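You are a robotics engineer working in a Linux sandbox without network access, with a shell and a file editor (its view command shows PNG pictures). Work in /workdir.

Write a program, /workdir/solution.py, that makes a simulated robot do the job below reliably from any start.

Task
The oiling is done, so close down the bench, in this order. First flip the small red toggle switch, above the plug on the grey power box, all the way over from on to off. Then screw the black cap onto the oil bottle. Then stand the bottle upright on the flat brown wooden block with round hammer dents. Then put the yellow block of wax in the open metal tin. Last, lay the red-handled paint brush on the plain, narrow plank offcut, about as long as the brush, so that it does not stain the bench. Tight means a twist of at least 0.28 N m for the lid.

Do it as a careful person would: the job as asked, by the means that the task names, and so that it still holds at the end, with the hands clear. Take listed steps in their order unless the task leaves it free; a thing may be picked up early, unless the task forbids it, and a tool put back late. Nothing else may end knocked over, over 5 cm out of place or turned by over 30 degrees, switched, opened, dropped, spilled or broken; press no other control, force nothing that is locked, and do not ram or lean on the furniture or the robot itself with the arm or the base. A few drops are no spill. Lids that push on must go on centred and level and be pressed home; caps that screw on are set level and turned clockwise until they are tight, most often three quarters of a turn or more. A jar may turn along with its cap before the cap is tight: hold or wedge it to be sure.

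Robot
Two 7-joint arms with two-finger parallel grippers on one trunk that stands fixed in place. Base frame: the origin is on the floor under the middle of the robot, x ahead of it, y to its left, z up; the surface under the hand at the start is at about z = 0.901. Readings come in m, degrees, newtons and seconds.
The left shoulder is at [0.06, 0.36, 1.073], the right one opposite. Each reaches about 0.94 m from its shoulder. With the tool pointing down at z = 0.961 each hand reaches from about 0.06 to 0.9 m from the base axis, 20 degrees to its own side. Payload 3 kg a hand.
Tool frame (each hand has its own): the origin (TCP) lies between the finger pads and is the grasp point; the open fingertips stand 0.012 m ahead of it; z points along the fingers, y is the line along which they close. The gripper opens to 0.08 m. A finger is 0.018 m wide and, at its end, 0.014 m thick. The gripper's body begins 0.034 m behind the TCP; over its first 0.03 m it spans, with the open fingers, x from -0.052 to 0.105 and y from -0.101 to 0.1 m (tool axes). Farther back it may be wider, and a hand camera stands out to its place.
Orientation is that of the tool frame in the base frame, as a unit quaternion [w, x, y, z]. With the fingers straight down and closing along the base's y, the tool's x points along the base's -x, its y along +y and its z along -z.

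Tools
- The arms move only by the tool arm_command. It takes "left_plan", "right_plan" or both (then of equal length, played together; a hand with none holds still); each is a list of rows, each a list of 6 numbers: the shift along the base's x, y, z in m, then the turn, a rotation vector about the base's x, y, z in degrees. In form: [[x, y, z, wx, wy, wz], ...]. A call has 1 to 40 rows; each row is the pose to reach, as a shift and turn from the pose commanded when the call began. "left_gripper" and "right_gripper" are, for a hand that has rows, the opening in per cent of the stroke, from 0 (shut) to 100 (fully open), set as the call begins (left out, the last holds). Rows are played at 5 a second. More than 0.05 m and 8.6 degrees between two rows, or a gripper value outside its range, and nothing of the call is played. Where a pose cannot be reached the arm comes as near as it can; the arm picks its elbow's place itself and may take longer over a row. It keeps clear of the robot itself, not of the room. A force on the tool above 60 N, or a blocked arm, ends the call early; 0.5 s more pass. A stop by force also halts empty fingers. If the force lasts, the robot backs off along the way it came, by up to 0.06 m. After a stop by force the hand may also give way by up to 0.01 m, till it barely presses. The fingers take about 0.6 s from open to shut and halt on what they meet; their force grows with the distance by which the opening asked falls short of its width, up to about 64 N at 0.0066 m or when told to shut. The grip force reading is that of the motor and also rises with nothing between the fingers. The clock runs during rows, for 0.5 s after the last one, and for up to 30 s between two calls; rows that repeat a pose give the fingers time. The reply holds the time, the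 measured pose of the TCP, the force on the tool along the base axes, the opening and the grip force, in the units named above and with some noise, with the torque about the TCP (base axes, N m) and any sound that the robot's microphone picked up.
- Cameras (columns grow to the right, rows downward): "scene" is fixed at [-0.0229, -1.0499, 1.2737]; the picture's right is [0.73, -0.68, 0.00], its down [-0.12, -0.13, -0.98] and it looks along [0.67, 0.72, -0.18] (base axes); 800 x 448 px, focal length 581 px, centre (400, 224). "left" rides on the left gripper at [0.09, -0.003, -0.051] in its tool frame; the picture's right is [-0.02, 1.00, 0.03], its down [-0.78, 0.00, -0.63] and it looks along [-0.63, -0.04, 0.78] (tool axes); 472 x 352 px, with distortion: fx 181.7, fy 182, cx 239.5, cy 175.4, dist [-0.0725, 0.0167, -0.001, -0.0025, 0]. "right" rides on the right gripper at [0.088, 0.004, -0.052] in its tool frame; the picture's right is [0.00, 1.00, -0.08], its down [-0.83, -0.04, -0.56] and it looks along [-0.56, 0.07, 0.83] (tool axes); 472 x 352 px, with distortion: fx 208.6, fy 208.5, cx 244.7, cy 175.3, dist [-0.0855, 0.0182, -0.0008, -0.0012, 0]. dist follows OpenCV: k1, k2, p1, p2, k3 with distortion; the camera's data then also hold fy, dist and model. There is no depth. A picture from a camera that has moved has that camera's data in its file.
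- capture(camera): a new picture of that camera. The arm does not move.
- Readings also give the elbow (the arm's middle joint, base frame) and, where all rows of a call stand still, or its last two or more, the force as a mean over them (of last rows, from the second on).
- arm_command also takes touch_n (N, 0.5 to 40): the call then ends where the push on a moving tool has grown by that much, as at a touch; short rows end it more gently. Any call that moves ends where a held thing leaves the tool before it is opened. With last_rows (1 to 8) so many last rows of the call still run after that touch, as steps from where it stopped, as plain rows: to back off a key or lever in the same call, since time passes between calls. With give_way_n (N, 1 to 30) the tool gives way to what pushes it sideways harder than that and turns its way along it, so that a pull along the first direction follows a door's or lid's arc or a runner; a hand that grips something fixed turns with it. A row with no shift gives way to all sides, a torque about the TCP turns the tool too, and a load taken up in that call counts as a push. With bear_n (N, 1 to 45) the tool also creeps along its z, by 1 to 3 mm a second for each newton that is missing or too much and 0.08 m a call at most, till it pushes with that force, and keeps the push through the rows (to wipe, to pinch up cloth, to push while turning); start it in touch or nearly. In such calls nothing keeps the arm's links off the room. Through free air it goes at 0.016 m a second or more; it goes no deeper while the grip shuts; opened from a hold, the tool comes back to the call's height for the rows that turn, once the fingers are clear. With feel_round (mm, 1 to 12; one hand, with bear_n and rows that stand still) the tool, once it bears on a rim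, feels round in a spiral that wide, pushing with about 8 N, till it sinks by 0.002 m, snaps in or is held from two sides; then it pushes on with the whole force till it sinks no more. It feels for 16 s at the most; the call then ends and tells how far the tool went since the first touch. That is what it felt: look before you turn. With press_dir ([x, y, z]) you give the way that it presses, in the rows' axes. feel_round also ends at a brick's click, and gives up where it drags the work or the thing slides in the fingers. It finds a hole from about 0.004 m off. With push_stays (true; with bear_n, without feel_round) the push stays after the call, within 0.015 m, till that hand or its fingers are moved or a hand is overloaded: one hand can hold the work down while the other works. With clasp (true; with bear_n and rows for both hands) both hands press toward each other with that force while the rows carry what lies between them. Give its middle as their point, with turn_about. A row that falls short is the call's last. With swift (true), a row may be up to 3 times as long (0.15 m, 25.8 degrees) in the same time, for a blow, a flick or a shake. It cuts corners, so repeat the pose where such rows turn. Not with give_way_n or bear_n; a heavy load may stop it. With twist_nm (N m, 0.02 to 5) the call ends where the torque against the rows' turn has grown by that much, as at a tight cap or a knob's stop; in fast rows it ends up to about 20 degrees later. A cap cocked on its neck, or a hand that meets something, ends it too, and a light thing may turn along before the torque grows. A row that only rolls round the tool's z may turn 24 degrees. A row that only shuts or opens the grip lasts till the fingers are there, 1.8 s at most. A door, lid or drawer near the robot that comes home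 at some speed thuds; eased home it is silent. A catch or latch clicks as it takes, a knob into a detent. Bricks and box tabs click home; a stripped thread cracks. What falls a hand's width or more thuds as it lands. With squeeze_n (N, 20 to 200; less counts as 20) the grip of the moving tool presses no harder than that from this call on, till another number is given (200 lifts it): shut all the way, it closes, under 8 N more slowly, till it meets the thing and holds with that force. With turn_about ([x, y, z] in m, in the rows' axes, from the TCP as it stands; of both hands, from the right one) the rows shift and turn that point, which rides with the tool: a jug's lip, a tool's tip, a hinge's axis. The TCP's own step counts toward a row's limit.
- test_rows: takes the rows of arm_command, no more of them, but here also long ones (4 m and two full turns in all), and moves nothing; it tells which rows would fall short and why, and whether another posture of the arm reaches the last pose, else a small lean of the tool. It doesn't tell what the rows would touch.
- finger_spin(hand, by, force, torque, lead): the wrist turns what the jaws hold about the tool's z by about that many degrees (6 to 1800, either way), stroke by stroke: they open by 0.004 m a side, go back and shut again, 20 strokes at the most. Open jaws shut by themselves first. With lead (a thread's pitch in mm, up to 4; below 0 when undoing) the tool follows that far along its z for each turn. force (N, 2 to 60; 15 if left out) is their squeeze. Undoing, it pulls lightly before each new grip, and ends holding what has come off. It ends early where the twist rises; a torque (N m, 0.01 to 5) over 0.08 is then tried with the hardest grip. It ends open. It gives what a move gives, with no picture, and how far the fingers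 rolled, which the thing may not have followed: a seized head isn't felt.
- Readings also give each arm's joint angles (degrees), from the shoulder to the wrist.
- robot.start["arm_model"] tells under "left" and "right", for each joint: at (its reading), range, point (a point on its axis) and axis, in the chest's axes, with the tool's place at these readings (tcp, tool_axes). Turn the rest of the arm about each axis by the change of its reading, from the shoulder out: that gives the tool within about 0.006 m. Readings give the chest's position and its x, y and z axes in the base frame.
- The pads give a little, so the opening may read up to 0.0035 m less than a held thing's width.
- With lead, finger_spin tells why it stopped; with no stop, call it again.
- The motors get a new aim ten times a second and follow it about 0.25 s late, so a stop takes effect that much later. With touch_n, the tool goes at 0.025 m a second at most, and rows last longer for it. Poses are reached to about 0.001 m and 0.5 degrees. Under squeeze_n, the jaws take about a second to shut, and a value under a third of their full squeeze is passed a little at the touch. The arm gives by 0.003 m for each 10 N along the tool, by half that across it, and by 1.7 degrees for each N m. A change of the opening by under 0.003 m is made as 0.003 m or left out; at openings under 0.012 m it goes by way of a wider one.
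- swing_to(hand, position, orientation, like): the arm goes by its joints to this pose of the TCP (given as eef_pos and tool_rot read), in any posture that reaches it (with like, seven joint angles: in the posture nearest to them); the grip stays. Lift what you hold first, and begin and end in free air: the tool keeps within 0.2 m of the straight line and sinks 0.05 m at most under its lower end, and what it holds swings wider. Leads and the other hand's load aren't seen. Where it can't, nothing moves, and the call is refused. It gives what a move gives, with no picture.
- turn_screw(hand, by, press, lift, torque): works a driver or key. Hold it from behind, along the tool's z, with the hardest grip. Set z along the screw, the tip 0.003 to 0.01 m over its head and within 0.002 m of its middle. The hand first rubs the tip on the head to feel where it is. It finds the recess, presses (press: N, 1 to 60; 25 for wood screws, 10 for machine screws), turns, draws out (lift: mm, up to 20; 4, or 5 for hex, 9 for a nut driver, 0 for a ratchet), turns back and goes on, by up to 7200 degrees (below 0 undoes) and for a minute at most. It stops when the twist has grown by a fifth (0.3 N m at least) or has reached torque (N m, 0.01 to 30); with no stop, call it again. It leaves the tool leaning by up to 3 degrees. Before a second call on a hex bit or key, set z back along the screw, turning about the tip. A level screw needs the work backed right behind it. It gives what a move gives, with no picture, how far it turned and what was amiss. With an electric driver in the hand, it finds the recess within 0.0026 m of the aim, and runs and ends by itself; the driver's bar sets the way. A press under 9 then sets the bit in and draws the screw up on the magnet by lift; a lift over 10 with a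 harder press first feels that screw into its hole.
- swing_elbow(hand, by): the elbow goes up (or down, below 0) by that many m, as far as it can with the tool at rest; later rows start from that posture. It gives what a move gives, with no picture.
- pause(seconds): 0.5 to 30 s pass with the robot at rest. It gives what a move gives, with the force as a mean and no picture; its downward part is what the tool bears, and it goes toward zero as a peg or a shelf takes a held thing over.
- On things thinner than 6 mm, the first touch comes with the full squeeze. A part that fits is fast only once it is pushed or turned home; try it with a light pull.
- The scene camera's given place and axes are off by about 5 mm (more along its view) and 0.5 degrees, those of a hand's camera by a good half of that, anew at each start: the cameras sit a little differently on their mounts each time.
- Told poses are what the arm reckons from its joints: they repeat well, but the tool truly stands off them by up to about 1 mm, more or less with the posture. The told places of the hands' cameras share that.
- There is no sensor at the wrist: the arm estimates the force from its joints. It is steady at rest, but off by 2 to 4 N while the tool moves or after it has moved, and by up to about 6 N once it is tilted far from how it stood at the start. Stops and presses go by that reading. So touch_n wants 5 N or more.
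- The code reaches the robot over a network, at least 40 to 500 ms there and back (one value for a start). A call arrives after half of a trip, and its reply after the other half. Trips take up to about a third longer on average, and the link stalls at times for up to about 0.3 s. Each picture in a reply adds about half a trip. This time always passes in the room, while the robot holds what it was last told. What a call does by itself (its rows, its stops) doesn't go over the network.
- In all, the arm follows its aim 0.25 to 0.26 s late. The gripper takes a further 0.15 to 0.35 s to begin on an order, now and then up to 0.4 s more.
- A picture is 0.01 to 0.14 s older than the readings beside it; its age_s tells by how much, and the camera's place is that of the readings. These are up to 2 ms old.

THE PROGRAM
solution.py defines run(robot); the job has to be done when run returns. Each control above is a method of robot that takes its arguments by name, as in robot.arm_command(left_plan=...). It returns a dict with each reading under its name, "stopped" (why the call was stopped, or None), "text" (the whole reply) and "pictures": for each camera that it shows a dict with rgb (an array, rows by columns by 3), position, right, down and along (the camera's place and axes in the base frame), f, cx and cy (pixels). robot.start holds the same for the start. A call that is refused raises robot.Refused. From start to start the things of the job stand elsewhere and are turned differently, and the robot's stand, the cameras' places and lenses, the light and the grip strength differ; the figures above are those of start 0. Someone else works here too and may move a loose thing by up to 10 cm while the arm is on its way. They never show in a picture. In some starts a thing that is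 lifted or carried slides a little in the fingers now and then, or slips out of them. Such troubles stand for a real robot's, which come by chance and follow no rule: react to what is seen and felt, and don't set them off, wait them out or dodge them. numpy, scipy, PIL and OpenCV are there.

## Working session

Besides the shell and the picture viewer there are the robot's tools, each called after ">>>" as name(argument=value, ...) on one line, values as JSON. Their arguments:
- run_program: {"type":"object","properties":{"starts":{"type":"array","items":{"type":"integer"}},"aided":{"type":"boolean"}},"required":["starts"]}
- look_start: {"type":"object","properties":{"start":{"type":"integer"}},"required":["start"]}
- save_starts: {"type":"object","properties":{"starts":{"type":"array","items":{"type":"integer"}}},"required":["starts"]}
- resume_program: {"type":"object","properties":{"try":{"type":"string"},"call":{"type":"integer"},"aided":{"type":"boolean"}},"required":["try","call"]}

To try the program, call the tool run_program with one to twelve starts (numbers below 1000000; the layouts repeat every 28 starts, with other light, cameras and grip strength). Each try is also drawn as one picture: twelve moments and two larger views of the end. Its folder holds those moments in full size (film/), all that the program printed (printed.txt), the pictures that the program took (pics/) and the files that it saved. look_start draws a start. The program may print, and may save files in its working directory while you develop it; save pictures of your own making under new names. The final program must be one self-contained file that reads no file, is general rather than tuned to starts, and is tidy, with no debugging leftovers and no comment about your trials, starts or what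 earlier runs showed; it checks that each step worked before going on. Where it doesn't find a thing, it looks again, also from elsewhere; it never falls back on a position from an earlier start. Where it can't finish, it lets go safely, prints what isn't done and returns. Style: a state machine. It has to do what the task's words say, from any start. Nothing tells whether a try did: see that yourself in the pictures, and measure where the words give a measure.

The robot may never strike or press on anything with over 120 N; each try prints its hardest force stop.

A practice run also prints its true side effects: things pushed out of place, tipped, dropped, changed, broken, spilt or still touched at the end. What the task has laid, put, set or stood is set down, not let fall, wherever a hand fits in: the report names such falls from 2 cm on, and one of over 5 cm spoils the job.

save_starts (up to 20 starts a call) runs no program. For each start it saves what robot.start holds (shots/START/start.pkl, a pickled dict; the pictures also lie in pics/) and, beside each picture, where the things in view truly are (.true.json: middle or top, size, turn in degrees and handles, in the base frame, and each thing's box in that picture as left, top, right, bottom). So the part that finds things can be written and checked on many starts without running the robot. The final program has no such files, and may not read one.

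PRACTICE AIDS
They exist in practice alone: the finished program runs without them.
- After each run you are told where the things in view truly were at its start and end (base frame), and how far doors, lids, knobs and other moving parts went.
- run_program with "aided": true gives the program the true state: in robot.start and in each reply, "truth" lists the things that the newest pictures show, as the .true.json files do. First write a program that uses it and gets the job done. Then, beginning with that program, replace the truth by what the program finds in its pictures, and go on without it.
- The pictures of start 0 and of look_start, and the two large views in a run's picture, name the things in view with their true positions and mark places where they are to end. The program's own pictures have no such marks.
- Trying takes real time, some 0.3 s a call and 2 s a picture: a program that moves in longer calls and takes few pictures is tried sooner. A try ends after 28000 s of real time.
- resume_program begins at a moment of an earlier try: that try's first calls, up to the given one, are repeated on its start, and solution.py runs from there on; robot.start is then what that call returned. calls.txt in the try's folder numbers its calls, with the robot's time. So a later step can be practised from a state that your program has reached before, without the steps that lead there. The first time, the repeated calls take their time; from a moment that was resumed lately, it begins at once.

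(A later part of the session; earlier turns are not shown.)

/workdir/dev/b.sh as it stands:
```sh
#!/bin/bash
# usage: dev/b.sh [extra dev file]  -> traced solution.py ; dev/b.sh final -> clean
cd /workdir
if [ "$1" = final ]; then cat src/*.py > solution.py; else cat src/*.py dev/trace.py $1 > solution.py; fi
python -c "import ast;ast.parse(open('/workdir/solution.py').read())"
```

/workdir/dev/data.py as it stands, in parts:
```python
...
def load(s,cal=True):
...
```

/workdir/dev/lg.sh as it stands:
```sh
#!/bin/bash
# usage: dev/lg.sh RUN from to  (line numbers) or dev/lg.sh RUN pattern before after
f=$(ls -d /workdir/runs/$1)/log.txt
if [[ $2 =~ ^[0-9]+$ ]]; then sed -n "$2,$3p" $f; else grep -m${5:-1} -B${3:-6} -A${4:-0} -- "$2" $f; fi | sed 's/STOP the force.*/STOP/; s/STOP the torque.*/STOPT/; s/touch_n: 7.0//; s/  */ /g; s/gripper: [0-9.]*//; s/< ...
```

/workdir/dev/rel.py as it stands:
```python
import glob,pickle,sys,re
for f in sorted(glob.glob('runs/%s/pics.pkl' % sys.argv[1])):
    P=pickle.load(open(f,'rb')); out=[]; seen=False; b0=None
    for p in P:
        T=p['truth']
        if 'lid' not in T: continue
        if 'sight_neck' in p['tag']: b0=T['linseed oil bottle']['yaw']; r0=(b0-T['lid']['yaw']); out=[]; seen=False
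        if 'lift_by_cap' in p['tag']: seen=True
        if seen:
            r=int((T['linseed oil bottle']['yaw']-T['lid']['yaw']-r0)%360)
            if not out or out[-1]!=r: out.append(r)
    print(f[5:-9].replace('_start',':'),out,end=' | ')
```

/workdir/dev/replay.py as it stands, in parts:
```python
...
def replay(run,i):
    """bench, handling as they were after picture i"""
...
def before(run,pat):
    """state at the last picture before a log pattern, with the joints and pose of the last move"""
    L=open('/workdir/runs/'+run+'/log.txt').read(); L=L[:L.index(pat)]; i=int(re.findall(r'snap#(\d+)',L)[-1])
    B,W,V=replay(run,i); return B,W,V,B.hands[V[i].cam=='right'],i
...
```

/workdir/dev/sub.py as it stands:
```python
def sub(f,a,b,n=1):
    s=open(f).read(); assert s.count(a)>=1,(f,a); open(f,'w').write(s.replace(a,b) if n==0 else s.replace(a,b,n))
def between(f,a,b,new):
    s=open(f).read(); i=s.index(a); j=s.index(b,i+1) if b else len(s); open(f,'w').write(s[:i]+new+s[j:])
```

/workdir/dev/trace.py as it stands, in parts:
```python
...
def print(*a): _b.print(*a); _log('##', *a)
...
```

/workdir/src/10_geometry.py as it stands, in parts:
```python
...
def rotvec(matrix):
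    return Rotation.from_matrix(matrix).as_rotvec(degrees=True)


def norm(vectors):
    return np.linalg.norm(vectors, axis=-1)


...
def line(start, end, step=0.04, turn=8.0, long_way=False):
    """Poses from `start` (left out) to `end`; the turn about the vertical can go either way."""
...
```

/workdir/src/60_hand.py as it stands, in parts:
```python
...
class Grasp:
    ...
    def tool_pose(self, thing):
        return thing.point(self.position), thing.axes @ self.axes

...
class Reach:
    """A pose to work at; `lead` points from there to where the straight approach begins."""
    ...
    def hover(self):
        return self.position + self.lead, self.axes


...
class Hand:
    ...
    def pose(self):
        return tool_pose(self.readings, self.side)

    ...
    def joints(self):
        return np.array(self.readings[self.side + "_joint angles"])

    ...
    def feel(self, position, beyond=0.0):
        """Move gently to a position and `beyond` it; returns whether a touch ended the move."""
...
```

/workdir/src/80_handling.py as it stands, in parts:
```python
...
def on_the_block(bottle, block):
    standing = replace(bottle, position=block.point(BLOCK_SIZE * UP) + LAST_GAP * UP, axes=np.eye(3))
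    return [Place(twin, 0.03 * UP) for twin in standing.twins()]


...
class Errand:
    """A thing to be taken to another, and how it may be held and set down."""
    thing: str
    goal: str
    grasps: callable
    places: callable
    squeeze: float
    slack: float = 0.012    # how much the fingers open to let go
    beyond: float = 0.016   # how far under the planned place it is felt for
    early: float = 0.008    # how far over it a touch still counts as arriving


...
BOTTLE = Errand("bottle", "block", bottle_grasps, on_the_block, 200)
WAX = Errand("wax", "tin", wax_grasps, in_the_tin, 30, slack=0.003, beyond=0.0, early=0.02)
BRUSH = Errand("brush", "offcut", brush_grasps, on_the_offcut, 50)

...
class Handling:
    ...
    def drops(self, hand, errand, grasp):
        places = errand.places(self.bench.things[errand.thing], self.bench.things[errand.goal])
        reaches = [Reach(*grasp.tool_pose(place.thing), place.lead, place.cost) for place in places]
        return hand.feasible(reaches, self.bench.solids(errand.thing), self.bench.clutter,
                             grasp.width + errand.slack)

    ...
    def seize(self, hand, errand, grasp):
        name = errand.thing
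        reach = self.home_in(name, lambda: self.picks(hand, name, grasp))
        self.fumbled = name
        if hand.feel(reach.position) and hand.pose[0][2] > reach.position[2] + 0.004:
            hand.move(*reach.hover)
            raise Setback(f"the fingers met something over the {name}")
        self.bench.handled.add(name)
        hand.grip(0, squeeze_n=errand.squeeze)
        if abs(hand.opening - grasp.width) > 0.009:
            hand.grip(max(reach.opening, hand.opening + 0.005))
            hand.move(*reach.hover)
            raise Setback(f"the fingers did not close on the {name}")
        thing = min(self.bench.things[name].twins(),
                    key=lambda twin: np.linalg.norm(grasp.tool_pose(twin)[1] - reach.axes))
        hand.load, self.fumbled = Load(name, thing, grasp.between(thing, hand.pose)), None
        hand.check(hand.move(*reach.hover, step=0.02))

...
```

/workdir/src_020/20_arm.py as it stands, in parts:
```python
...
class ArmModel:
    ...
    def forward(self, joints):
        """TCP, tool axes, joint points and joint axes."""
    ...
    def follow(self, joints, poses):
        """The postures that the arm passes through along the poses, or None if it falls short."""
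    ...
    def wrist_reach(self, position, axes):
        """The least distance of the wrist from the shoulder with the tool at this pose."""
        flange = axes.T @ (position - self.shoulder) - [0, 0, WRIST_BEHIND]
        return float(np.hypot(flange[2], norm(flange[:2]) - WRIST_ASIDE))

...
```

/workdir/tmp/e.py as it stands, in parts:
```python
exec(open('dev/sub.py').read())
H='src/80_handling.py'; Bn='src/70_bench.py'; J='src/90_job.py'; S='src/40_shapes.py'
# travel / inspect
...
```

```bash
cd /workdir && python dev/rel.py '037*'; echo; grep -h twists runs/037*/log.txt; grep -h END runs/037*/log.txt | cut -c1-90; dev/lg.sh 037_start5 'no free way' 10 22; echo; dev/lg.sh 037_start14 'did not close' 10 0 2; dev/lg.sh 037_start14 'drag_free' 0 16
```

```text
037:14 [251, 271] | 037:25 [270] | 037:5 [262, 271] | 037:6 [256, 270, 271] | 
   twists [0.04, 0.4, 0.47, 0.54, 0.54, 0.54, 0.54, 0.54, 0.54, 0.57, 0.57, 0.57, 0.64, 0.64, 0.64, 0.64, 0.64, 0.64, 0.64, 0.64, 0.64, 1.02, 0.34]
   twists [0.46, 0.78, 0.33]
   twists [0.58, 0.75, 0.39]
   twists [0.08, 0.29, 0.46, 0.46, 0.46, 0.46, 0.5, 0.39, 0.5, 0.5, 0.5, 0.5, 0.5, 0.55, 0.78, 0.16]
END [('beeswax block', 36, [0.907, 0.965]), ('open tin', 0, [0.903, 0.965]), ('lid', 0, [1
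END [('beeswax block', 34, [0.913, 0.97]), ('open tin', 0, [0.909, 0.971]), ('lid', 0, [1.
END [('beeswax block', 36, [0.903, 0.961]), ('open tin', 0, [0.899, 0.961]), ('lid', 0, [1
END [('beeswax block', 55, [0.901, 0.968]), ('open tin', 0, [0.897, 0.959]), ('lid', 0, [1
74 t135 r turn<twist_home<tighten_cap n1 p755.3,-68.0,1127.1 o30.7 F-2,-0,-3 Mz-0.07 q 
## twist n3 max 0.75 end 0.39
 twists [0.58, 0.75, 0.39]
75 t136 l grip<tighten_cap n1 p751.8,-65.2,1038.4 o80.0 F-0,-1,-0 Mz0.19 q  
76 t138 l move<tighten_cap n3 p723.4,-12.5,1047.6 o80.0 F0,-3,-1 Mz0.11 q 
77 t144 l go<park<travel n24 p367.1,798.5,1337.1 o80.0 F-2,0,-1 Mz0.12 q-24,1,-32,78,1,102,-55  
78 t146 r go n5 p666.8,82.5,1131.5 o30.7 F-0,-0,-2 Mz-0.02 q26,47,25,42,-18,94,-98 
79 snap#19 r carry<set_down<deliver<stand_bottle
 grasp [ 0. 0. 171.8] [ -0.3 0.1 124.3] held [667.6 82.8 959.7] yaw15 s0.40 true [ 666. 83. 1043.] yaw-164.0
 locate block True [669. 84.6 899.9] yaw123 s0.51 true [668. 85. 912.] yaw33.0
## STAND_BOTTLE: there is no free way to the work
80 t148 r move<rise<clear_hands n3 p632.1,57.9,1181.0 o30.7 F-0,1,-2 Mz-0.15 q 
81 t149 r go<put_back<clear_hands n5 p754.2,-67.7,1126.6 o30.7 F-0,-1,-2 Mz0.06 q13,48,22,40,-17,94,-112 
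82 t154 r feel<put_back<clear_hands n32 p753.9,-68.9,1071.8 o30.7 F-1,1,-0 Mz0.02 q STOP
83 t155 r grip<let_go<put_back n1 p753.0,-68.8,1072.0 o37.8 F-1,1,0 Mz-0.09 q  
84 t157 r move<shift<let_go n4 p753.5,-67.9,1121.1 o37.8 F-1,0,0 Mz-0.08 q 
85 t162 r go<park<clear_hands n22 p366.4,-799.3,1338.0 o80.0 F-1,1,1 Mz-0.07 q-38,1,-17,77,0,102,-55  
86 snap#20 l survey<survey
87 snap#21 r survey<survey
 survey z 0.8999 power box [ 910.2 -515.1 899.9] yaw-39 s0.35; beam [ 972.6 -163.8 899.9] yaw49 s0.51; charger [ 805.6 -319.5 899.9] yaw-40 s0.31; bottle [749.7 -69.6 899
103 t193 l go<park<travel n21 p367.6,796.5,1338.3 o80.0 F-3,2,-1 Mz-0.02 q-25,0,-30,78,0,101,-55  
104 t196 r go n10 p749.7,-70.5,1139.6 o54.1 F-2,1,-1 Mz-0.18 q-4,30,39,79,-31,62,39  
105 t198 r go n0 p749.6,-71.2,1139.7 o54.1 F-1,1,0 Mz-0.11 q2,28,30,79,-26,60,36 by: 0.3 
106 snap#32 r seize<pick_up<deliver<stand_bottle
 locate bottle True [750.7 -69.4 899.9] yaw0 s0.30 true [752. -70. 983.] yaw-164.0
107 t200 r go n1 p751.1,-68.2,1137.5 o54.1 F-0,0,0 Mz-0.06 q2,28,30,79,-26,60,37  
108 t204 r feel<seize<pick_up n12 p750.4,-69.0,1069.2 o54.1 F-1,1,1 Mz-0.02 q 
109 t206 r grip<seize<pick_up n1 p750.3,-69.0,1069.4 o30.4 F-1,0,1 Mz-0.03 q squeeze_n: 200,  
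110 t208 r move<seize<pick_up n4 p751.1,-69.7,1139.5 o30.4 F-0,0,-3 Mz-0.22 q 
111 t210 r go n5 p667.0,84.3,1127.7 o30.4 F-0,-2,-3 Mz-0.02 q18,30,29,76,-30,64,52 
112 snap#33 r carry<set_down<deliver<stand_bottle
 grasp [ -0.4 0.4 169.5] [ 0.2 -19.9 -0.1] held [667.4 83.8 958.2] yaw0 s0.30 true [ 668. 84. 1042.] yaw-163.0
 locate block True [667.7 85.9 899.9] yaw123 s0.54 true [668. 85. 912.] yaw33.0

 locate wax True [ 855.8 -242.9 908.8] yaw0 s0.00 true [ 857. -244. 936.] yaw-10.0
150 t265 r go n22 p685.7,-355.5,1015.6 o44.5 F2,2,1 Mz-0.11 q0,24,-2,92,7,77,-10  
151 t267 r go n7 p628.3,-392.1,993.1 o44.5 F1,2,2 Mz-0.19 q2,6,-7,125,12,43,33  
152 snap#30 r seize<pick_up<deliver<lay_brush
 locate brush True [ 655.6 -420. 904.8] yaw-45 s0.41 true [ 654. -420. 911.] yaw-45.0
153 t268 r go n1 p629.0,-393.0,992.0 o44.5 F1,2,2 Mz-0.31 q2,6,-7,125,13,43,31  
154 t272 r feel<seize<pick_up n11 p628.8,-392.6,922.8 o44.5 F2,2,3 Mz-0.23 q 
155 t274 r grip<seize<pick_up n1 p629.3,-392.7,927.5 o0.0 F0,2,2 Mz-0.10 q squeeze_n: 50,  STOP the held thing left the tool; the commanded pose 
156 t276 r grip<seize<pick_up n1 p629.3,-392.6,927.4 o43.5 F1,2,2 Mz-0.10 q  
157 t277 r move<seize<pick_up n3 p628.7,-392.8,993.3 o43.5 F1,1,-0 Mz-0.20 q 
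## LAY_BRUSH: the fingers did not close on the brush
--
187 snap#46 r inspect<drag_free<pick_up<deliver<lay_brush
 locate brush True [ 642.8 -432.9 904.8] yaw-49 s0.39 true [ 642. -436. 911.] yaw-50.0
188 t328 r go n7 p617.5,-404.7,992.7 o43.9 F1,2,1 Mz-0.22 q-8,4,2,127,11,42,36  
189 snap#47 r seize<pick_up<deliver<lay_brush
 locate brush True [ 642.2 -434.3 904.8] yaw-50 s0.46 true [ 642. -436. 911.] yaw-50.0
190 t329 r go n1 p617.6,-405.0,992.6 o43.9 F2,2,2 Mz-0.12 q-8,4,2,128,11,41,36  
191 t333 r feel<seize<pick_up n11 p617.8,-405.5,922.2 o43.9 F1,-0,3 Mz-0.07 q 
192 t336 r grip<seize<pick_up n1 p618.9,-406.5,927.2 o0.0 F1,0,1 Mz-0.14 q squeeze_n: 50,  STOP the held thing left the tool; the commanded pose 
193 t337 r grip<seize<pick_up n1 p619.0,-406.3,927.3 o43.5 F1,0,1 Mz-0.13 q  
194 t339 r move<seize<pick_up n3 p617.4,-405.5,992.6 o43.5 F1,2,1 Mz-0.23 q 
## LAY_BRUSH: the fingers did not close on the brush
178 snap#43 r drag_free<pick_up<deliver<lay_brush
 locate brush True [ 664.4 -412.8 904.8] yaw-50 s0.40 true [ 663. -414. 911.] yaw-51.0
179 t310 r go n1 p626.1,-367.8,1008.1 o0.9 F0,2,1 Mz-0.32 q-8,7,7,120,-1,54,-0  
180 t315 r feel<drag_free<pick_up n17 p625.9,-365.9,929.2 o0.9 F1,1,2 Mz-0.09 q STOP
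181 t318 r drag_free<pick_up<deliver n8 p605.7,-386.9,929.4 o0.0 F2,3,9 Mz-0.49 q 
182 t319 r move<shift<drag_free n3 p604.9,-386.9,995.1 o0.0 F-0,1,1 Mz-0.38 q 
183 snap#44 r inspect<drag_free<pick_up<deliver<lay_brush
 locate brush False [ 653.8 -423.4 904.8] yaw-50 s0.40 true [ 642. -436. 911.] yaw-50.0
184 t321 r go<inspect<drag_free n3 p604.7,-296.9,1024.9 o0.0 F-1,1,1 Mz-0.24 q-4,3,10,122,-1,55,7  
185 snap#45 r inspect<drag_free<pick_up<deliver<lay_brush
 locate brush False [ 653.8 -423.4 904.8] yaw-50 s0.40 true [ 642. -436. 911.] yaw-50.0
186 t324 r go<inspect<drag_free n5 p606.0,-476.3,1025.1 o0.0 F0,2,0 Mz-0.13 q-13,4,1,120,0,55,-12  
187 snap#46 r inspect<drag_free<pick_up<deliver<lay_brush
 locate brush True [ 642.8 -432.9 904.8] yaw-49 s0.39 true [ 642. -436. 911.] yaw-50.0
188 t328 r go n7 p617.5,-404.7,992.7 o43.9 F1,2,1 Mz-0.22 q-8,4,2,127,11,42,36  
189 snap#47 r seize<pick_up<deliver<lay_brush
 locate brush True [ 642.2 -434.3 904.8] yaw-50 s0.46 true [ 642. -436. 911.] yaw-50.0
```

```bash
cd /workdir && cat > tmp/t.py <<'E'
exec(open('/workdir/dev/replay.py').read())
B,W,V,h,i=before('037_start5','no free way')
print(h.joints,h.model.wrist_reach(*h.pose))
R=W.drops(h,BOTTLE,h.load.grasp)
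for r in R[:12]:
    j=h.model.follow(h.joints,line(h.pose,r.hover)); j2=None if j is None else h.model.follow(j[-1],line(r.hover,(r.position,r.axes)))
    print(round(r.cost,2),round(norm(rotvec(r.axes@h.pose[1].T))),np.round(r.hover[0]-h.pose[0],4),np.round(r.posture),h.model.wrist_reach(*r.hover),j is not None,j2 is not None)
P=on_the_block(B.things['bottle'],B.things['block'])
print([round(h.model.wrist_reach(*Reach(*h.load.grasp.tool_pose(p.thing),p.lead).hover),4) for p in P[:5]])
q=h.joints.copy()
for a in (60,50,42,35,31,27,20): q[3]=a; print(a,norm(h.model.forward(q)[2][0,4]-h.model.shoulder))
E
python tmp/t.py
```

```text
[ 25.5  47.   24.7  41.6 -18.3  93.5 -97.7] 0.712860128664392
[0.7168, 0.7165, 0.7163, 0.7161, 0.7159]
60 0.6895583740901449
50 0.7047411294142591
42 0.7130654085923632
35 0.7175253677198195
31 0.7188830923986981
27 0.7193723891766752
20 0.7181377775909654
```

```bash
cd /workdir && python - <<'E'
exec(open('dev/sub.py').read())
F='src/80_handling.py'
sub(F,'''    slack: float = 0.012 ''','''    deeper: float = 0.0     # how far under the planned grasp the fingers feel for the bench
    slack: float = 0.012 ''')
sub(F,'on_the_offcut, 50)','on_the_offcut, 50, deeper=0.009)')
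sub(F,'if hand.feel(reach.position) and hand.pose','if hand.feel(reach.position, errand.deeper) and hand.pose')
E
dev/b.sh
```

```text
(no output)
```

>>> run_program(starts=[112,113,114,115,116,117,118,119,120,121,122,126])

```text
start 112: the program ran to its end; ended at 205 s after 111 calls; force stops 0; side effects: none; picture: runs/038_start112/film.png
truly, at the start (base frame, m): power switch middle [0.709, -0.741, 1.108], turned to 24.9 degrees (shut -25.0, open 25.0); linseed oil bottle middle [0.524, -0.356, 0.985], turned 154.0 degrees; striking block middle [0.67, -0.251, 0.915], turned -46.0 degrees; beeswax block middle [0.491, -0.276, 0.913], turned -36.0 degrees; open tin middle [0.838, -0.492, 0.932], turned 87.0 degrees; paint brush middle [0.534, -0.603, 0.91], turned -50.0 degrees; wood offcut middle [0.556, -0.081, 0.919], turned -86.0 degrees; lid middle [0.489, -0.469, 0.909], turned -103.0 degrees; battery charger middle [0.645, -0.541, 0.928], turned -50.0 degrees
truly, at the end (base frame, m): power switch middle [0.709, -0.741, 1.095], turned to -25.0 degrees (shut -25.0, open 25.0); linseed oil bottle middle [0.67, -0.25, 1.012], turned 125.0 degrees; striking block middle [0.67, -0.251, 0.915], turned -46.0 degrees; beeswax block middle [0.843, -0.487, 0.934], turned 49.0 degrees; open tin middle [0.843, -0.487, 0.932], turned 91.0 degrees; paint brush middle [0.554, -0.083, 0.945], turned 93.0 degrees; wood offcut middle [0.556, -0.081, 0.919], turned -86.0 degrees
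truly, parts that move: power switch turns from -25 (shut) to 25 (open) degrees: 24.9 at the start, -25 to 24.9 on the way, -25 at the end; vice jaw slides from -70 (shut) to 49 (open) mm: -0 at the start, -0 to -0 on the way, -0 at the end; square lock nut turns from 0 (shut) to 180 (open) degrees: 180 at the start, 180 to 180 on the way, 180 at the end; vice handle turns from 0 (shut) to 360 (open) degrees: -0 at the start, -0 to -0 on the way, -0 at the end; second timber screw slides from 0 (shut) to 35 (open) mm: 0 at the start, 0 to 0 on the way, 0 at the end; first timber screw slides from 0 (shut) to 35 (open) mm: 0 at the start, 0 to 0 on the way, 0 at the end
twist n4 max 0.98 end 0.37
All done.

start 113: the program ran to its end; ended at 209 s after 122 calls; force stops 0; side effects: none; picture: runs/038_start113/film.png
truly, at the start (base frame, m): power switch middle [0.834, -0.733, 1.108], turned to 24.9 degrees (shut -25.0, open 25.0); linseed oil bottle middle [0.524, -0.282, 0.986], turned 20.0 degrees; striking block middle [0.695, -0.167, 0.914], turned 139.0 degrees; beeswax block middle [0.608, -0.385, 0.914], turned 161.0 degrees; open tin middle [0.881, -0.457, 0.933], turned 38.0 degrees; paint brush middle [0.652, -0.617, 0.91], turned -42.0 degrees; wood offcut middle [0.528, -0.124, 0.918], turned 52.0 degrees; lid middle [0.604, -0.472, 0.91], turned -42.0 degrees
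truly, at the end (base frame, m): power switch middle [0.834, -0.733, 1.095], turned to -25.0 degrees (shut -25.0, open 25.0); linseed oil bottle middle [0.696, -0.168, 1.01], turned -10.0 degrees; striking block middle [0.695, -0.167, 0.914], turned 139.0 degrees; beeswax block middle [0.882, -0.455, 0.935], turned -3.0 degrees; open tin middle [0.882, -0.455, 0.933], turned 39.0 degrees; paint brush middle [0.531, -0.119, 0.942], turned 51.0 degrees; wood offcut middle [0.528, -0.124, 0.918], turned 52.0 degrees
truly, parts that move: power switch turns from -25 (shut) to 25 (open) degrees: 24.9 at the start, -25 to 24.9 on the way, -25 at the end; vice jaw slides from -70 (shut) to 49 (open) mm: -0 at the start, -0 to -0 on the way, -0 at the end; bolt drawer slides from 0 (shut) to 330 (open) mm: 0 at the start, 0 to 0 on the way, 0 at the end; vice handle turns from 0 (shut) to 360 (open) degrees: -0 at the start, -0 to -0 on the way, -0 at the end; second timber screw slides from 0 (shut) to 35 (open) mm: 0 at the start, 0 to 0 on the way, 0 at the end
twist n4 max 0.80 end 0.21
All done.

start 114: the program ran to its end; ended at 253 s after 133 calls; force stops 0; side effects: none; picture: runs/038_start114/film.png
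truly, at the start (base frame, m): power switch middle [0.961, 0.222, 1.101], turned to 24.9 degrees (shut -25.0, open 25.0); linseed oil bottle middle [0.54, 0.3, 0.979], turned 122.0 degrees; striking block middle [0.504, 0.446, 0.907], turned -164.0 degrees; beeswax block middle [0.561, 0.13, 0.907], turned -28.0 degrees; open tin middle [0.842, 0.477, 0.926], turned 65.0 degrees; paint brush middle [0.754, 0.159, 0.903], turned -3.0 degrees; wood offcut middle [0.357, 0.337, 0.913], turned -71.0 degrees; lid middle [0.581, 0.229, 0.903], turned -45.0 degrees; oak peg middle [0.611, 0.499, 0.907], turned -48.0 degrees; wooden mallet middle [0.592, 0.798, 0.931], turned 95.0 degrees; vice jaw middle [0.741, 0.05, 0.829], slid to -0.0 (shut -0.07, open 0.049)
truly, at the end (base frame, m): power switch middle [0.961, 0.222, 1.089], turned to -25.0 degrees (shut -25.0, open 25.0); linseed oil bottle middle [0.503, 0.445, 1.003], turned 50.0 degrees; striking block middle [0.504, 0.446, 0.907], turned -164.0 degrees; beeswax block middle [0.843, 0.478, 0.928], turned -112.0 degrees; open tin middle [0.843, 0.478, 0.926], turned 64.0 degrees; paint brush middle [0.358, 0.336, 0.939], turned 107.0 degrees; wood offcut middle [0.357, 0.337, 0.913], turned -71.0 degrees
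truly, parts that move: power switch turns from -25 (shut) to 25 (open) degrees: 24.9 at the start, -25 to 24.9 on the way, -25 at the end; vice jaw slides from -70 (shut) to 49 (open) mm: -0 at the start, -0 to -0 on the way, -0 at the end; second timber screw slides from 0 (shut) to 35 (open) mm: 0 at the start, 0 to 0 on the way, 0 at the end; first timber screw slides from 0 (shut) to 35 (open) mm: 0 at the start, 0 to 0 on the way, 0 at the end; square lock nut turns from 0 (shut) to 180 (open) degrees: 180 at the start, 180 to 180 on the way, 180 at the end; vice handle turns from 0 (shut) to 360 (open) degrees: -0 at the start, -0 to -0 on the way, -0 at the end
twist n5 max 0.77 end 0.34
All done.

start 115: the program ran to its end; ended at 216 s after 113 calls; force stops 0; side effects: none; picture: runs/038_start115/film.png
truly, at the start (base frame, m): power switch middle [0.756, -0.654, 1.108], turned to 24.9 degrees (shut -25.0, open 25.0); linseed oil bottle middle [0.635, -0.063, 0.986], turned -127.0 degrees; striking block middle [0.7, -0.155, 0.915], turned -54.0 degrees; beeswax block middle [0.474, -0.377, 0.914], turned -32.0 degrees; open tin middle [0.88, -0.442, 0.933], turned 103.0 degrees; paint brush middle [0.574, -0.518, 0.91], turned -48.0 degrees; wood offcut middle [0.445, -0.004, 0.92], turned -147.0 degrees; lid middle [0.565, -0.348, 0.91], turned -16.0 degrees; battery charger plug middle [0.756, -0.653, 1.017], turned -140.0 degrees
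truly, at the end (base frame, m): power switch middle [0.756, -0.654, 1.096], turned to -25.0 degrees (shut -25.0, open 25.0); linseed oil bottle middle [0.699, -0.155, 1.012], turned -157.0 degrees; striking block middle [0.7, -0.155, 0.915], turned -54.0 degrees; beeswax block middle [0.889, -0.435, 0.935], turned 35.0 degrees; open tin middle [0.889, -0.435, 0.933], turned 99.0 degrees; paint brush middle [0.446, -0.004, 0.946], turned 33.0 degrees; wood offcut middle [0.445, -0.004, 0.92], turned -147.0 degrees
truly, parts that move: power switch turns from -25 (shut) to 25 (open) degrees: 24.9 at the start, -25 to 24.9 on the way, -25 at the end; vice jaw slides from -70 (shut) to 49 (open) mm: -0 at the start, -0 to -0 on the way, -0 at the end; vice handle turns from 0 (shut) to 360 (open) degrees: -0 at the start, -0 to -0 on the way, -0 at the end; square lock nut turns from 0 (shut) to 180 (open) degrees: 180 at the start, 180 to 180 on the way, 180 at the end; second timber screw slides from 0 (shut) to 35 (open) mm: 0 at the start, 0 to 0 on the way, 0 at the end; first timber screw slides from 0 (shut) to 35 (open) mm: 0 at the start, 0 to 0 on the way, 0 at the end; bolt drawer slides from 0 (shut) to 330 (open) mm: 0 at the start, 0 to 0 on the way, 0 at the end
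twist n4 max 0.95 end 0.26
All done.

start 116: the program ran to its end; ended at 242 s after 115 calls; force stops 0; side effects: none; picture: runs/038_start116/film.png
truly, at the start (base frame, m): power switch middle [0.992, 0.201, 1.106], turned to 24.9 degrees (shut -25.0, open 25.0); linseed oil bottle middle [0.409, 0.302, 0.983], turned -174.0 degrees; striking block middle [0.452, 0.513, 0.912], turned -152.0 degrees; beeswax block middle [0.646, 0.214, 0.911], turned 110.0 degrees; open tin middle [0.826, 0.454, 0.93], turned 30.0 degrees; paint brush middle [0.784, 0.148, 0.908], turned 1.0 degrees; wood offcut middle [0.336, 0.156, 0.916], turned -163.0 degrees; oak peg middle [0.621, 0.502, 0.911], turned -47.0 degrees; lid middle [0.546, 0.242, 0.907], turned -54.0 degrees; wood chip middle [0.697, 0.371, 0.901], turned -142.0 degrees; wooden mallet middle [0.656, 0.798, 0.937], turned 92.0 degrees
truly, at the end (base frame, m): power switch middle [0.992, 0.201, 1.106], turned to 24.9 degrees (shut -25.0, open 25.0); linseed oil bottle middle [0.409, 0.302, 0.983], turned -174.0 degrees; striking block middle [0.452, 0.513, 0.912], turned -152.0 degrees; beeswax block middle [0.646, 0.214, 0.911], turned 110.0 degrees; open tin middle [0.826, 0.454, 0.93], turned 30.0 degrees; paint brush middle [0.784, 0.148, 0.908], turned 1.0 degrees; wood offcut middle [0.336, 0.156, 0.916], turned -163.0 degrees
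truly, parts that move: power switch turns from -25 (shut) to 25 (open) degrees: 24.9 at the start, 24.9 to 24.9 on the way, 24.9 at the end; second timber screw slides from 0 (shut) to 35 (open) mm: 0 at the start, 0 to 0 on the way, 0 at the end; vice jaw slides from -70 (shut) to 49 (open) mm: -0 at the start, -0 to -0 on the way, -0 at the end
SWITCH_OFF: there is no free way to the work
SWITCH_OFF: there is no free way to the work
SWITCH_OFF: there is no free way to the work
SWITCH_OFF: there is no free way to the work
SWITCH_OFF: there is no free way to the work
SWITCH_OFF: there is no free way to the work
Not done: flip the switch to off; put the cap on the bottle; screw the cap tight; stand the bottle on the block; put the wax in the tin; lay the brush on the offcut

start 117: the program ran to its end; ended at 198 s after 109 calls; force stops 0; side effects: none; picture: runs/038_start117/film.png
truly, at the start (base frame, m): power switch middle [0.899, -0.506, 1.106], turned to 24.9 degrees (shut -25.0, open 25.0); linseed oil bottle middle [0.752, -0.067, 0.983], turned -149.0 degrees; striking block middle [0.668, 0.085, 0.912], turned 33.0 degrees; beeswax block middle [0.685, -0.232, 0.911], turned 24.0 degrees; open tin middle [0.931, -0.197, 0.93], turned 85.0 degrees; paint brush middle [0.729, -0.422, 0.908], turned -37.0 degrees; wood offcut middle [0.511, -0.019, 0.915], turned -64.0 degrees
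truly, at the end (base frame, m): power switch middle [0.899, -0.506, 1.093], turned to -25.0 degrees (shut -25.0, open 25.0); linseed oil bottle middle [0.669, 0.083, 1.009], turned -163.0 degrees; striking block middle [0.668, 0.085, 0.912], turned 33.0 degrees; beeswax block middle [0.917, -0.202, 0.936], turned 37.0 degrees; open tin middle [0.931, -0.197, 0.93], turned 85.0 degrees; paint brush middle [0.512, -0.018, 0.939], turned 115.0 degrees; wood offcut middle [0.513, -0.018, 0.915], turned -63.0 degrees
truly, parts that move: power switch turns from -25 (shut) to 25 (open) degrees: 24.9 at the start, -25 to 24.9 on the way, -25 at the end; vice jaw slides from -70 (shut) to 49 (open) mm: -0 at the start, -0 to -0 on the way, -0 at the end; vice handle turns from 0 (shut) to 360 (open) degrees: -0 at the start, -0 to -0 on the way, -0 at the end; square lock nut turns from 0 (shut) to 180 (open) degrees: 180 at the start, 180 to 180 on the way, 180 at the end; second timber screw slides from 0 (shut) to 35 (open) mm: 0 at the start, 0 to 0 on the way, 0 at the end
twist n3 max 0.85 end 0.25
All done.

start 118: the program ran to its end; ended at 194 s after 114 calls; force stops 0; side effects: none; picture: runs/038_start118/film.png
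truly, at the start (base frame, m): power switch middle [0.86, -0.582, 1.104], turned to 24.9 degrees (shut -25.0, open 25.0); linseed oil bottle middle [0.643, -0.162, 0.981], turned 56.0 degrees; striking block middle [0.643, 0.046, 0.909], turned 50.0 degrees; beeswax block middle [0.491, -0.309, 0.909], turned 43.0 degrees; open tin middle [0.919, -0.275, 0.928], turned 165.0 degrees; paint brush middle [0.672, -0.475, 0.906], turned -43.0 degrees; wood offcut middle [0.44, -0.134, 0.916], turned 91.0 degrees
truly, at the end (base frame, m): power switch middle [0.86, -0.582, 1.091], turned to -25.0 degrees (shut -25.0, open 25.0); linseed oil bottle middle [0.643, 0.045, 1.005], turned 26.0 degrees; striking block middle [0.643, 0.046, 0.909], turned 50.0 degrees; beeswax block middle [0.922, -0.274, 0.93], turned -144.0 degrees; open tin middle [0.922, -0.274, 0.928], turned 164.0 degrees; paint brush middle [0.439, -0.134, 0.942], turned 89.0 degrees; wood offcut middle [0.44, -0.134, 0.916], turned 91.0 degrees
truly, parts that move: power switch turns from -25 (shut) to 25 (open) degrees: 24.9 at the start, -25 to 24.9 on the way, -25 at the end; vice jaw slides from -70 (shut) to 49 (open) mm: -0 at the start, -0 to -0 on the way, -0 at the end; vice handle turns from 0 (shut) to 360 (open) degrees: -0 at the start, -0 to -0 on the way, -0 at the end; second timber screw slides from 0 (shut) to 35 (open) mm: 0 at the start, 0 to 0 on the way, 0 at the end
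twist n4 max 1.02 end 0.47
All done.

start 119: the program ran to its end; ended at 227 s after 123 calls; force stops 0; side effects: none; picture: runs/038_start119/film.png
truly, at the start (base frame, m): power switch middle [0.825, -0.533, 1.116], turned to 24.9 degrees (shut -25.0, open 25.0); linseed oil bottle middle [0.601, -0.087, 0.994], turned -97.0 degrees; striking block middle [0.714, 0.072, 0.922], turned -54.0 degrees; beeswax block middle [0.615, -0.279, 0.922], turned 9.0 degrees; open tin middle [0.891, -0.271, 0.941], turned -156.0 degrees; paint brush middle [0.645, -0.421, 0.918], turned -43.0 degrees; wood offcut middle [0.401, -0.023, 0.927], turned -31.0 degrees; vice jaw middle [0.552, -0.472, 0.843], slid to -0.0 (shut -0.07, open 0.049); battery charger plug middle [0.824, -0.532, 1.025], turned -136.0 degrees; lid middle [0.539, -0.194, 0.918], turned -37.0 degrees
truly, at the end (base frame, m): power switch middle [0.825, -0.533, 1.103], turned to -25.0 degrees (shut -25.0, open 25.0); linseed oil bottle middle [0.715, 0.071, 1.019], turned -129.0 degrees; striking block middle [0.714, 0.072, 0.922], turned -54.0 degrees; beeswax block middle [0.891, -0.272, 0.942], turned -179.0 degrees; open tin middle [0.891, -0.272, 0.941], turned -154.0 degrees; paint brush middle [0.402, -0.023, 0.952], turned -33.0 degrees; wood offcut middle [0.401, -0.023, 0.927], turned -31.0 degrees
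truly, parts that move: power switch turns from -25 (shut) to 25 (open) degrees: 24.9 at the start, -25 to 24.9 on the way, -25 at the end; vice jaw slides from -70 (shut) to 49 (open) mm: -0 at the start, -0 to -0 on the way, -0 at the end; vice handle turns from 0 (shut) to 360 (open) degrees: -0 at the start, -0 to -0 on the way, -0 at the end; square lock nut turns from 0 (shut) to 180 (open) degrees: 180 at the start, 180 to 180 on the way, 180 at the end; second timber screw slides from 0 (shut) to 35 (open) mm: 0 at the start, 0 to 0 on the way, 0 at the end; first timber screw slides from 0 (shut) to 35 (open) mm: 0 at the start, 0 to 0 on the way, 0 at the end; bolt drawer slides from 0 (shut) to 330 (open) mm: 0 at the start, 0 to 0 on the way, 0 at the end
twist n3 max 0.76 end 0.27
All done.

start 120: the program ran to its end; ended at 260 s after 145 calls; force stops 0; side effects: none; picture: runs/038_start120/film.png
truly, at the start (base frame, m): power switch middle [0.793, -0.664, 1.109], turned to 24.9 degrees (shut -25.0, open 25.0); linseed oil bottle middle [0.543, -0.265, 0.987], turned -64.0 degrees; striking block middle [0.578, -0.002, 0.915], turned 135.0 degrees; beeswax block middle [0.644, -0.36, 0.915], turned -125.0 degrees; open tin middle [0.891, -0.432, 0.934], turned -165.0 degrees; paint brush middle [0.565, -0.505, 0.911], turned -41.0 degrees; wood offcut middle [0.435, -0.189, 0.92], turned 44.0 degrees; lid middle [0.502, -0.331, 0.911], turned -44.0 degrees
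truly, at the end (base frame, m): power switch middle [0.793, -0.664, 1.096], turned to -25.0 degrees (shut -25.0, open 25.0); linseed oil bottle middle [0.579, 0.0, 1.011], turned -95.0 degrees; striking block middle [0.578, -0.002, 0.915], turned 135.0 degrees; beeswax block middle [0.892, -0.43, 0.936], turned -166.0 degrees; open tin middle [0.891, -0.43, 0.934], turned -165.0 degrees; paint brush middle [0.436, -0.192, 0.946], turned 43.0 degrees; wood offcut middle [0.435, -0.189, 0.92], turned 44.0 degrees
truly, parts that move: power switch turns from -25 (shut) to 25 (open) degrees: 24.9 at the start, -25 to 24.9 on the way, -25 at the end; vice jaw slides from -70 (shut) to 49 (open) mm: -0 at the start, -0 to -0 on the way, -0 at the end; vice handle turns from 0 (shut) to 360 (open) degrees: -0 at the start, -0 to -0 on the way, -0 at the end; square lock nut turns from 0 (shut) to 180 (open) degrees: 180 at the start, 180 to 180 on the way, 180 at the end; bolt drawer slides from 0 (shut) to 330 (open) mm: 0 at the start, 0 to 0 on the way, 0 at the end; second timber screw slides from 0 (shut) to 35 (open) mm: 0 at the start, 0 to 0 on the way, 0 at the end
twist n4 max 0.90 end 0.44
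All done.

start 121: the program ran to its end; ended at 211 s after 117 calls; force stops 0; side effects: none; picture: runs/038_start121/film.png
truly, at the start (base frame, m): power switch middle [0.819, -0.682, 1.102], turned to 24.9 degrees (shut -25.0, open 25.0); linseed oil bottle middle [0.636, -0.263, 0.979], turned 175.0 degrees; striking block middle [0.739, -0.151, 0.909], turned -159.0 degrees; beeswax block middle [0.592, -0.45, 0.907], turned 38.0 degrees; open tin middle [0.851, -0.338, 0.926], turned 60.0 degrees; paint brush middle [0.676, -0.622, 0.904], turned -51.0 degrees; wood offcut middle [0.471, -0.181, 0.912], turned -171.0 degrees
truly, at the end (base frame, m): power switch middle [0.819, -0.682, 1.089], turned to -25.0 degrees (shut -25.0, open 25.0); linseed oil bottle middle [0.736, -0.151, 1.006], turned 146.0 degrees; striking block middle [0.739, -0.151, 0.909], turned -159.0 degrees; beeswax block middle [0.855, -0.341, 0.928], turned 139.0 degrees; open tin middle [0.855, -0.341, 0.926], turned 62.0 degrees; paint brush middle [0.469, -0.18, 0.936], turned 9.0 degrees; wood offcut middle [0.471, -0.181, 0.912], turned -171.0 degrees
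truly, parts that move: power switch turns from -25 (shut) to 25 (open) degrees: 24.9 at the start, -25 to 24.9 on the way, -25 at the end; vice jaw slides from -70 (shut) to 49 (open) mm: -0 at the start, -0 to -0 on the way, -0 at the end; square lock nut turns from 0 (shut) to 180 (open) degrees: 180 at the start, 180 to 180 on the way, 180 at the end; bolt drawer slides from 0 (shut) to 330 (open) mm: 0 at the start, 0 to 0 on the way, 0 at the end; vice handle turns from 0 (shut) to 360 (open) degrees: -0 at the start, -0 to -0 on the way, -0 at the end; second timber screw slides from 0 (shut) to 35 (open) mm: 0 at the start, 0 to 0 on the way, 0 at the end; first timber screw slides from 0 (shut) to 35 (open) mm: 0 at the start, 0 to 0 on the way, 0 at the end
twist n4 max 1.08 end 0.37
arm gap 0.016 call 92 go<inspect<home_in
All done.

start 122: the program ran to its end; ended at 384 s after 268 calls; force stops 0; side effects: oil bottle was dropped, not set down; picture: runs/038_start122/film.png
truly, at the start (base frame, m): power switch middle [0.856, -0.607, 1.107], turned to 24.9 degrees (shut -25.0, open 25.0); linseed oil bottle middle [0.662, -0.212, 0.985], turned 117.0 degrees; striking block middle [0.777, -0.077, 0.913], turned -32.0 degrees; beeswax block middle [0.727, -0.274, 0.913], turned 58.0 degrees; open tin middle [0.929, -0.303, 0.932], turned -104.0 degrees; paint brush middle [0.667, -0.484, 0.909], turned -44.0 degrees; wood offcut middle [0.535, -0.039, 0.919], turned 24.0 degrees; lid middle [0.563, -0.249, 0.909], turned -26.0 degrees
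truly, at the end (base frame, m): power switch middle [0.856, -0.607, 1.094], turned to -25.0 degrees (shut -25.0, open 25.0); linseed oil bottle middle [0.652, -0.146, 0.987], turned 110.0 degrees; striking block middle [0.777, -0.077, 0.913], turned -32.0 degrees; beeswax block middle [0.727, -0.274, 0.913], turned 58.0 degrees; open tin middle [0.929, -0.303, 0.932], turned -104.0 degrees; paint brush middle [0.667, -0.484, 0.909], turned -44.0 degrees; wood offcut middle [0.535, -0.039, 0.919], turned 24.0 degrees
truly, parts that move: power switch turns from -25 (shut) to 25 (open) degrees: 24.9 at the start, -25 to 24.9 on the way, -25 at the end; vice jaw slides from -70 (shut) to 49 (open) mm: -0 at the start, -0 to -0 on the way, -0 at the end; vice handle turns from 0 (shut) to 360 (open) degrees: -0 at the start, -0 to -0 on the way, -0 at the end; square lock nut turns from 0 (shut) to 180 (open) degrees: 180 at the start, 180 to 180 on the way, 180 at the end; bolt drawer slides from 0 (shut) to 330 (open) mm: 0 at the start, 0 to 0 on the way, 0 at the end
twist n4 max 0.97 end 0.45
STAND_BOTTLE: the bottle is not where it was
SURVEY: not found: bottle
SURVEY: not found: bottle
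SURVEY: not found: bottle
SURVEY: not found: bottle
SURVEY: not found: bottle
Not done: stand the bottle on the block; put the wax in the tin; lay the brush on the offcut

start 126: the program ran to its end; ended at 321 s after 164 calls; force stops 0; side effects: none; picture: runs/038_start126/film.png
truly, at the start (base frame, m): power switch middle [0.851, -0.524, 1.109], turned to 24.9 degrees (shut -25.0, open 25.0); linseed oil bottle middle [0.623, -0.158, 0.987], turned 25.0 degrees; striking block middle [0.669, 0.064, 0.916], turned -92.0 degrees; beeswax block middle [0.657, -0.266, 0.915], turned -131.0 degrees; open tin middle [0.858, -0.242, 0.934], turned 155.0 degrees; paint brush middle [0.654, -0.42, 0.911], turned -45.0 degrees; wood offcut middle [0.451, -0.016, 0.92], turned 154.0 degrees; lid middle [0.557, -0.196, 0.911], turned -50.0 degrees; vice jaw middle [0.573, -0.49, 0.836], slid to -0.0 (shut -0.07, open 0.049)
truly, at the end (base frame, m): power switch middle [0.851, -0.524, 1.096], turned to -25.0 degrees (shut -25.0, open 25.0); linseed oil bottle middle [0.668, 0.062, 1.013], turned -4.0 degrees; striking block middle [0.669, 0.064, 0.916], turned -92.0 degrees; beeswax block middle [0.858, -0.241, 0.935], turned -15.0 degrees; open tin middle [0.858, -0.241, 0.934], turned 152.0 degrees; paint brush middle [0.45, -0.014, 0.946], turned -27.0 degrees; wood offcut middle [0.451, -0.016, 0.92], turned 154.0 degrees
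truly, parts that move: power switch turns from -25 (shut) to 25 (open) degrees: 24.9 at the start, -25 to 24.9 on the way, -25 at the end; vice jaw slides from -70 (shut) to 49 (open) mm: -0 at the start, -0 to -0 on the way, -0 at the end; vice handle turns from 0 (shut) to 360 (open) degrees: -0 at the start, -0 to -0 on the way, -0 at the end; bolt drawer slides from 0 (shut) to 330 (open) mm: 0 at the start, 0 to 0 on the way, 0 at the end; second timber screw slides from 0 (shut) to 35 (open) mm: 0 at the start, 0 to 0 on the way, 0 at the end; first timber screw slides from 0 (shut) to 35 (open) mm: 0 at the start, 0 to 0 on the way, 0 at the end
twist n5 max 0.83 end 0.23
fell short right 1 [ 0.001  0.01  -0.001] [  10.7   40.6    5.7   72.7  -40.1   33.6 -129.1]
fell short right 3 [-0.001  0.001 -0.014] [  19.    40.    -5.8   73.4  -28.6   29.  -133.6]
fell short right 1 [-0.001  0.002 -0.012] [  19.2   40.2   -6.2   73.3  -28.9   29.1 -132.9]
fell short right 1 [ 0.002 -0.003  0.026] [   4.8   30.7   -3.9   94.3  -25.5   16.5 -147.3]
All done.
```

```bash
cd /workdir && ls && ls runs | tail -20 && wc -l src/*.py && cat dev/b.sh dev/lg.sh dev/replay.py
```

```text
dev
pics
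runs
shots
solution.py
src
src_020
start0
tmp
033_start26
034_start26
035_start26
036_start26
037_start14
037_start25
037_start5
037_start6
038_start112
038_start113
038_start114
038_start115
038_start116
038_start117
038_start118
038_start119
038_start120
038_start121
038_start122
038_start126
  103 src/10_geometry.py
  147 src/20_arm.py
  193 src/30_views.py
  172 src/40_shapes.py
  183 src/50_find.py
  301 src/60_hand.py
  123 src/70_bench.py
  353 src/80_handling.py
  302 src/90_job.py
 1877 total
#!/bin/bash
# usage: dev/b.sh [extra dev file]  -> traced solution.py ; dev/b.sh final -> clean
cd /workdir
if [ "$1" = final ]; then cat src/*.py > solution.py; else cat src/*.py dev/trace.py $1 > solution.py; fi
python -c "import ast;ast.parse(open('/workdir/solution.py').read())"
#!/bin/bash
# usage: dev/lg.sh RUN from to  (line numbers) or dev/lg.sh RUN pattern before after
f=$(ls -d /workdir/runs/$1)/log.txt
if [[ $2 =~ ^[0-9]+$ ]]; then sed -n "$2,$3p" $f; else grep -m${5:-1} -B${3:-6} -A${4:-0} -- "$2" $f; fi | sed 's/STOP the force.*/STOP/; s/STOP the torque.*/STOPT/; s/touch_n: 7.0//; s/  */ /g; s/gripper: [0-9.]*//; s/<travel<home_in//; s/inspect<home_in<//' | cut -c1-170
exec(open('/workdir/dev/rundata.py').read())
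class FakeRobot:
    def __init__(s,st): s.start=st
def replay(run,i):
    """bench, handling as they were after picture i"""
    V,K,m=load_run(run); d=glob.glob('/workdir/runs/'+run)[0]; P=pickle.load(open(d+'/pics.pkl','rb'))
    st=dict(P[0]['readings']); st['pictures']={p['cam']:p for p in P[:2]}
    rb=FakeRobot(st); rd=dict(P[i]['readings']); H=[Hand(rb,rd,x) for x in('left','right')]; H[0].other,H[1].other=H[1],H[0]
    B=Bench(rb,H); k=[k for k in K if k['pic']<=i][-1]; B.height=k['height']
    sh=lambda n: CAPPED_BOTTLE if n=='bottle' and 'cap' not in k['things'] else SHAPES[n]
    B.things={n:Thing(sh(n),*t) for n,t in k['things'].items()}
    for n,t in k['held'].items():
        h=H[P[i]['cam']=='right']; h.load=Load(n,B.things[n],Grasp(0,0,h.opening).between(Thing(sh(n),*t),h.pose))
    return B,Handling(B),V
import re
def before(run,pat):
    """state at the last picture before a log pattern, with the joints and pose of the last move"""
    L=open('/workdir/runs/'+run+'/log.txt').read(); L=L[:L.index(pat)]; i=int(re.findall(r'snap#(\d+)',L)[-1])
    B,W,V=replay(run,i); return B,W,V,B.hands[V[i].cam=='right'],i
def desc(axes): return '%4d/%3d'%(heading(np.cross(axes[:,1],UP)),np.degrees(np.arcsin(-axes[2,0])))
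```

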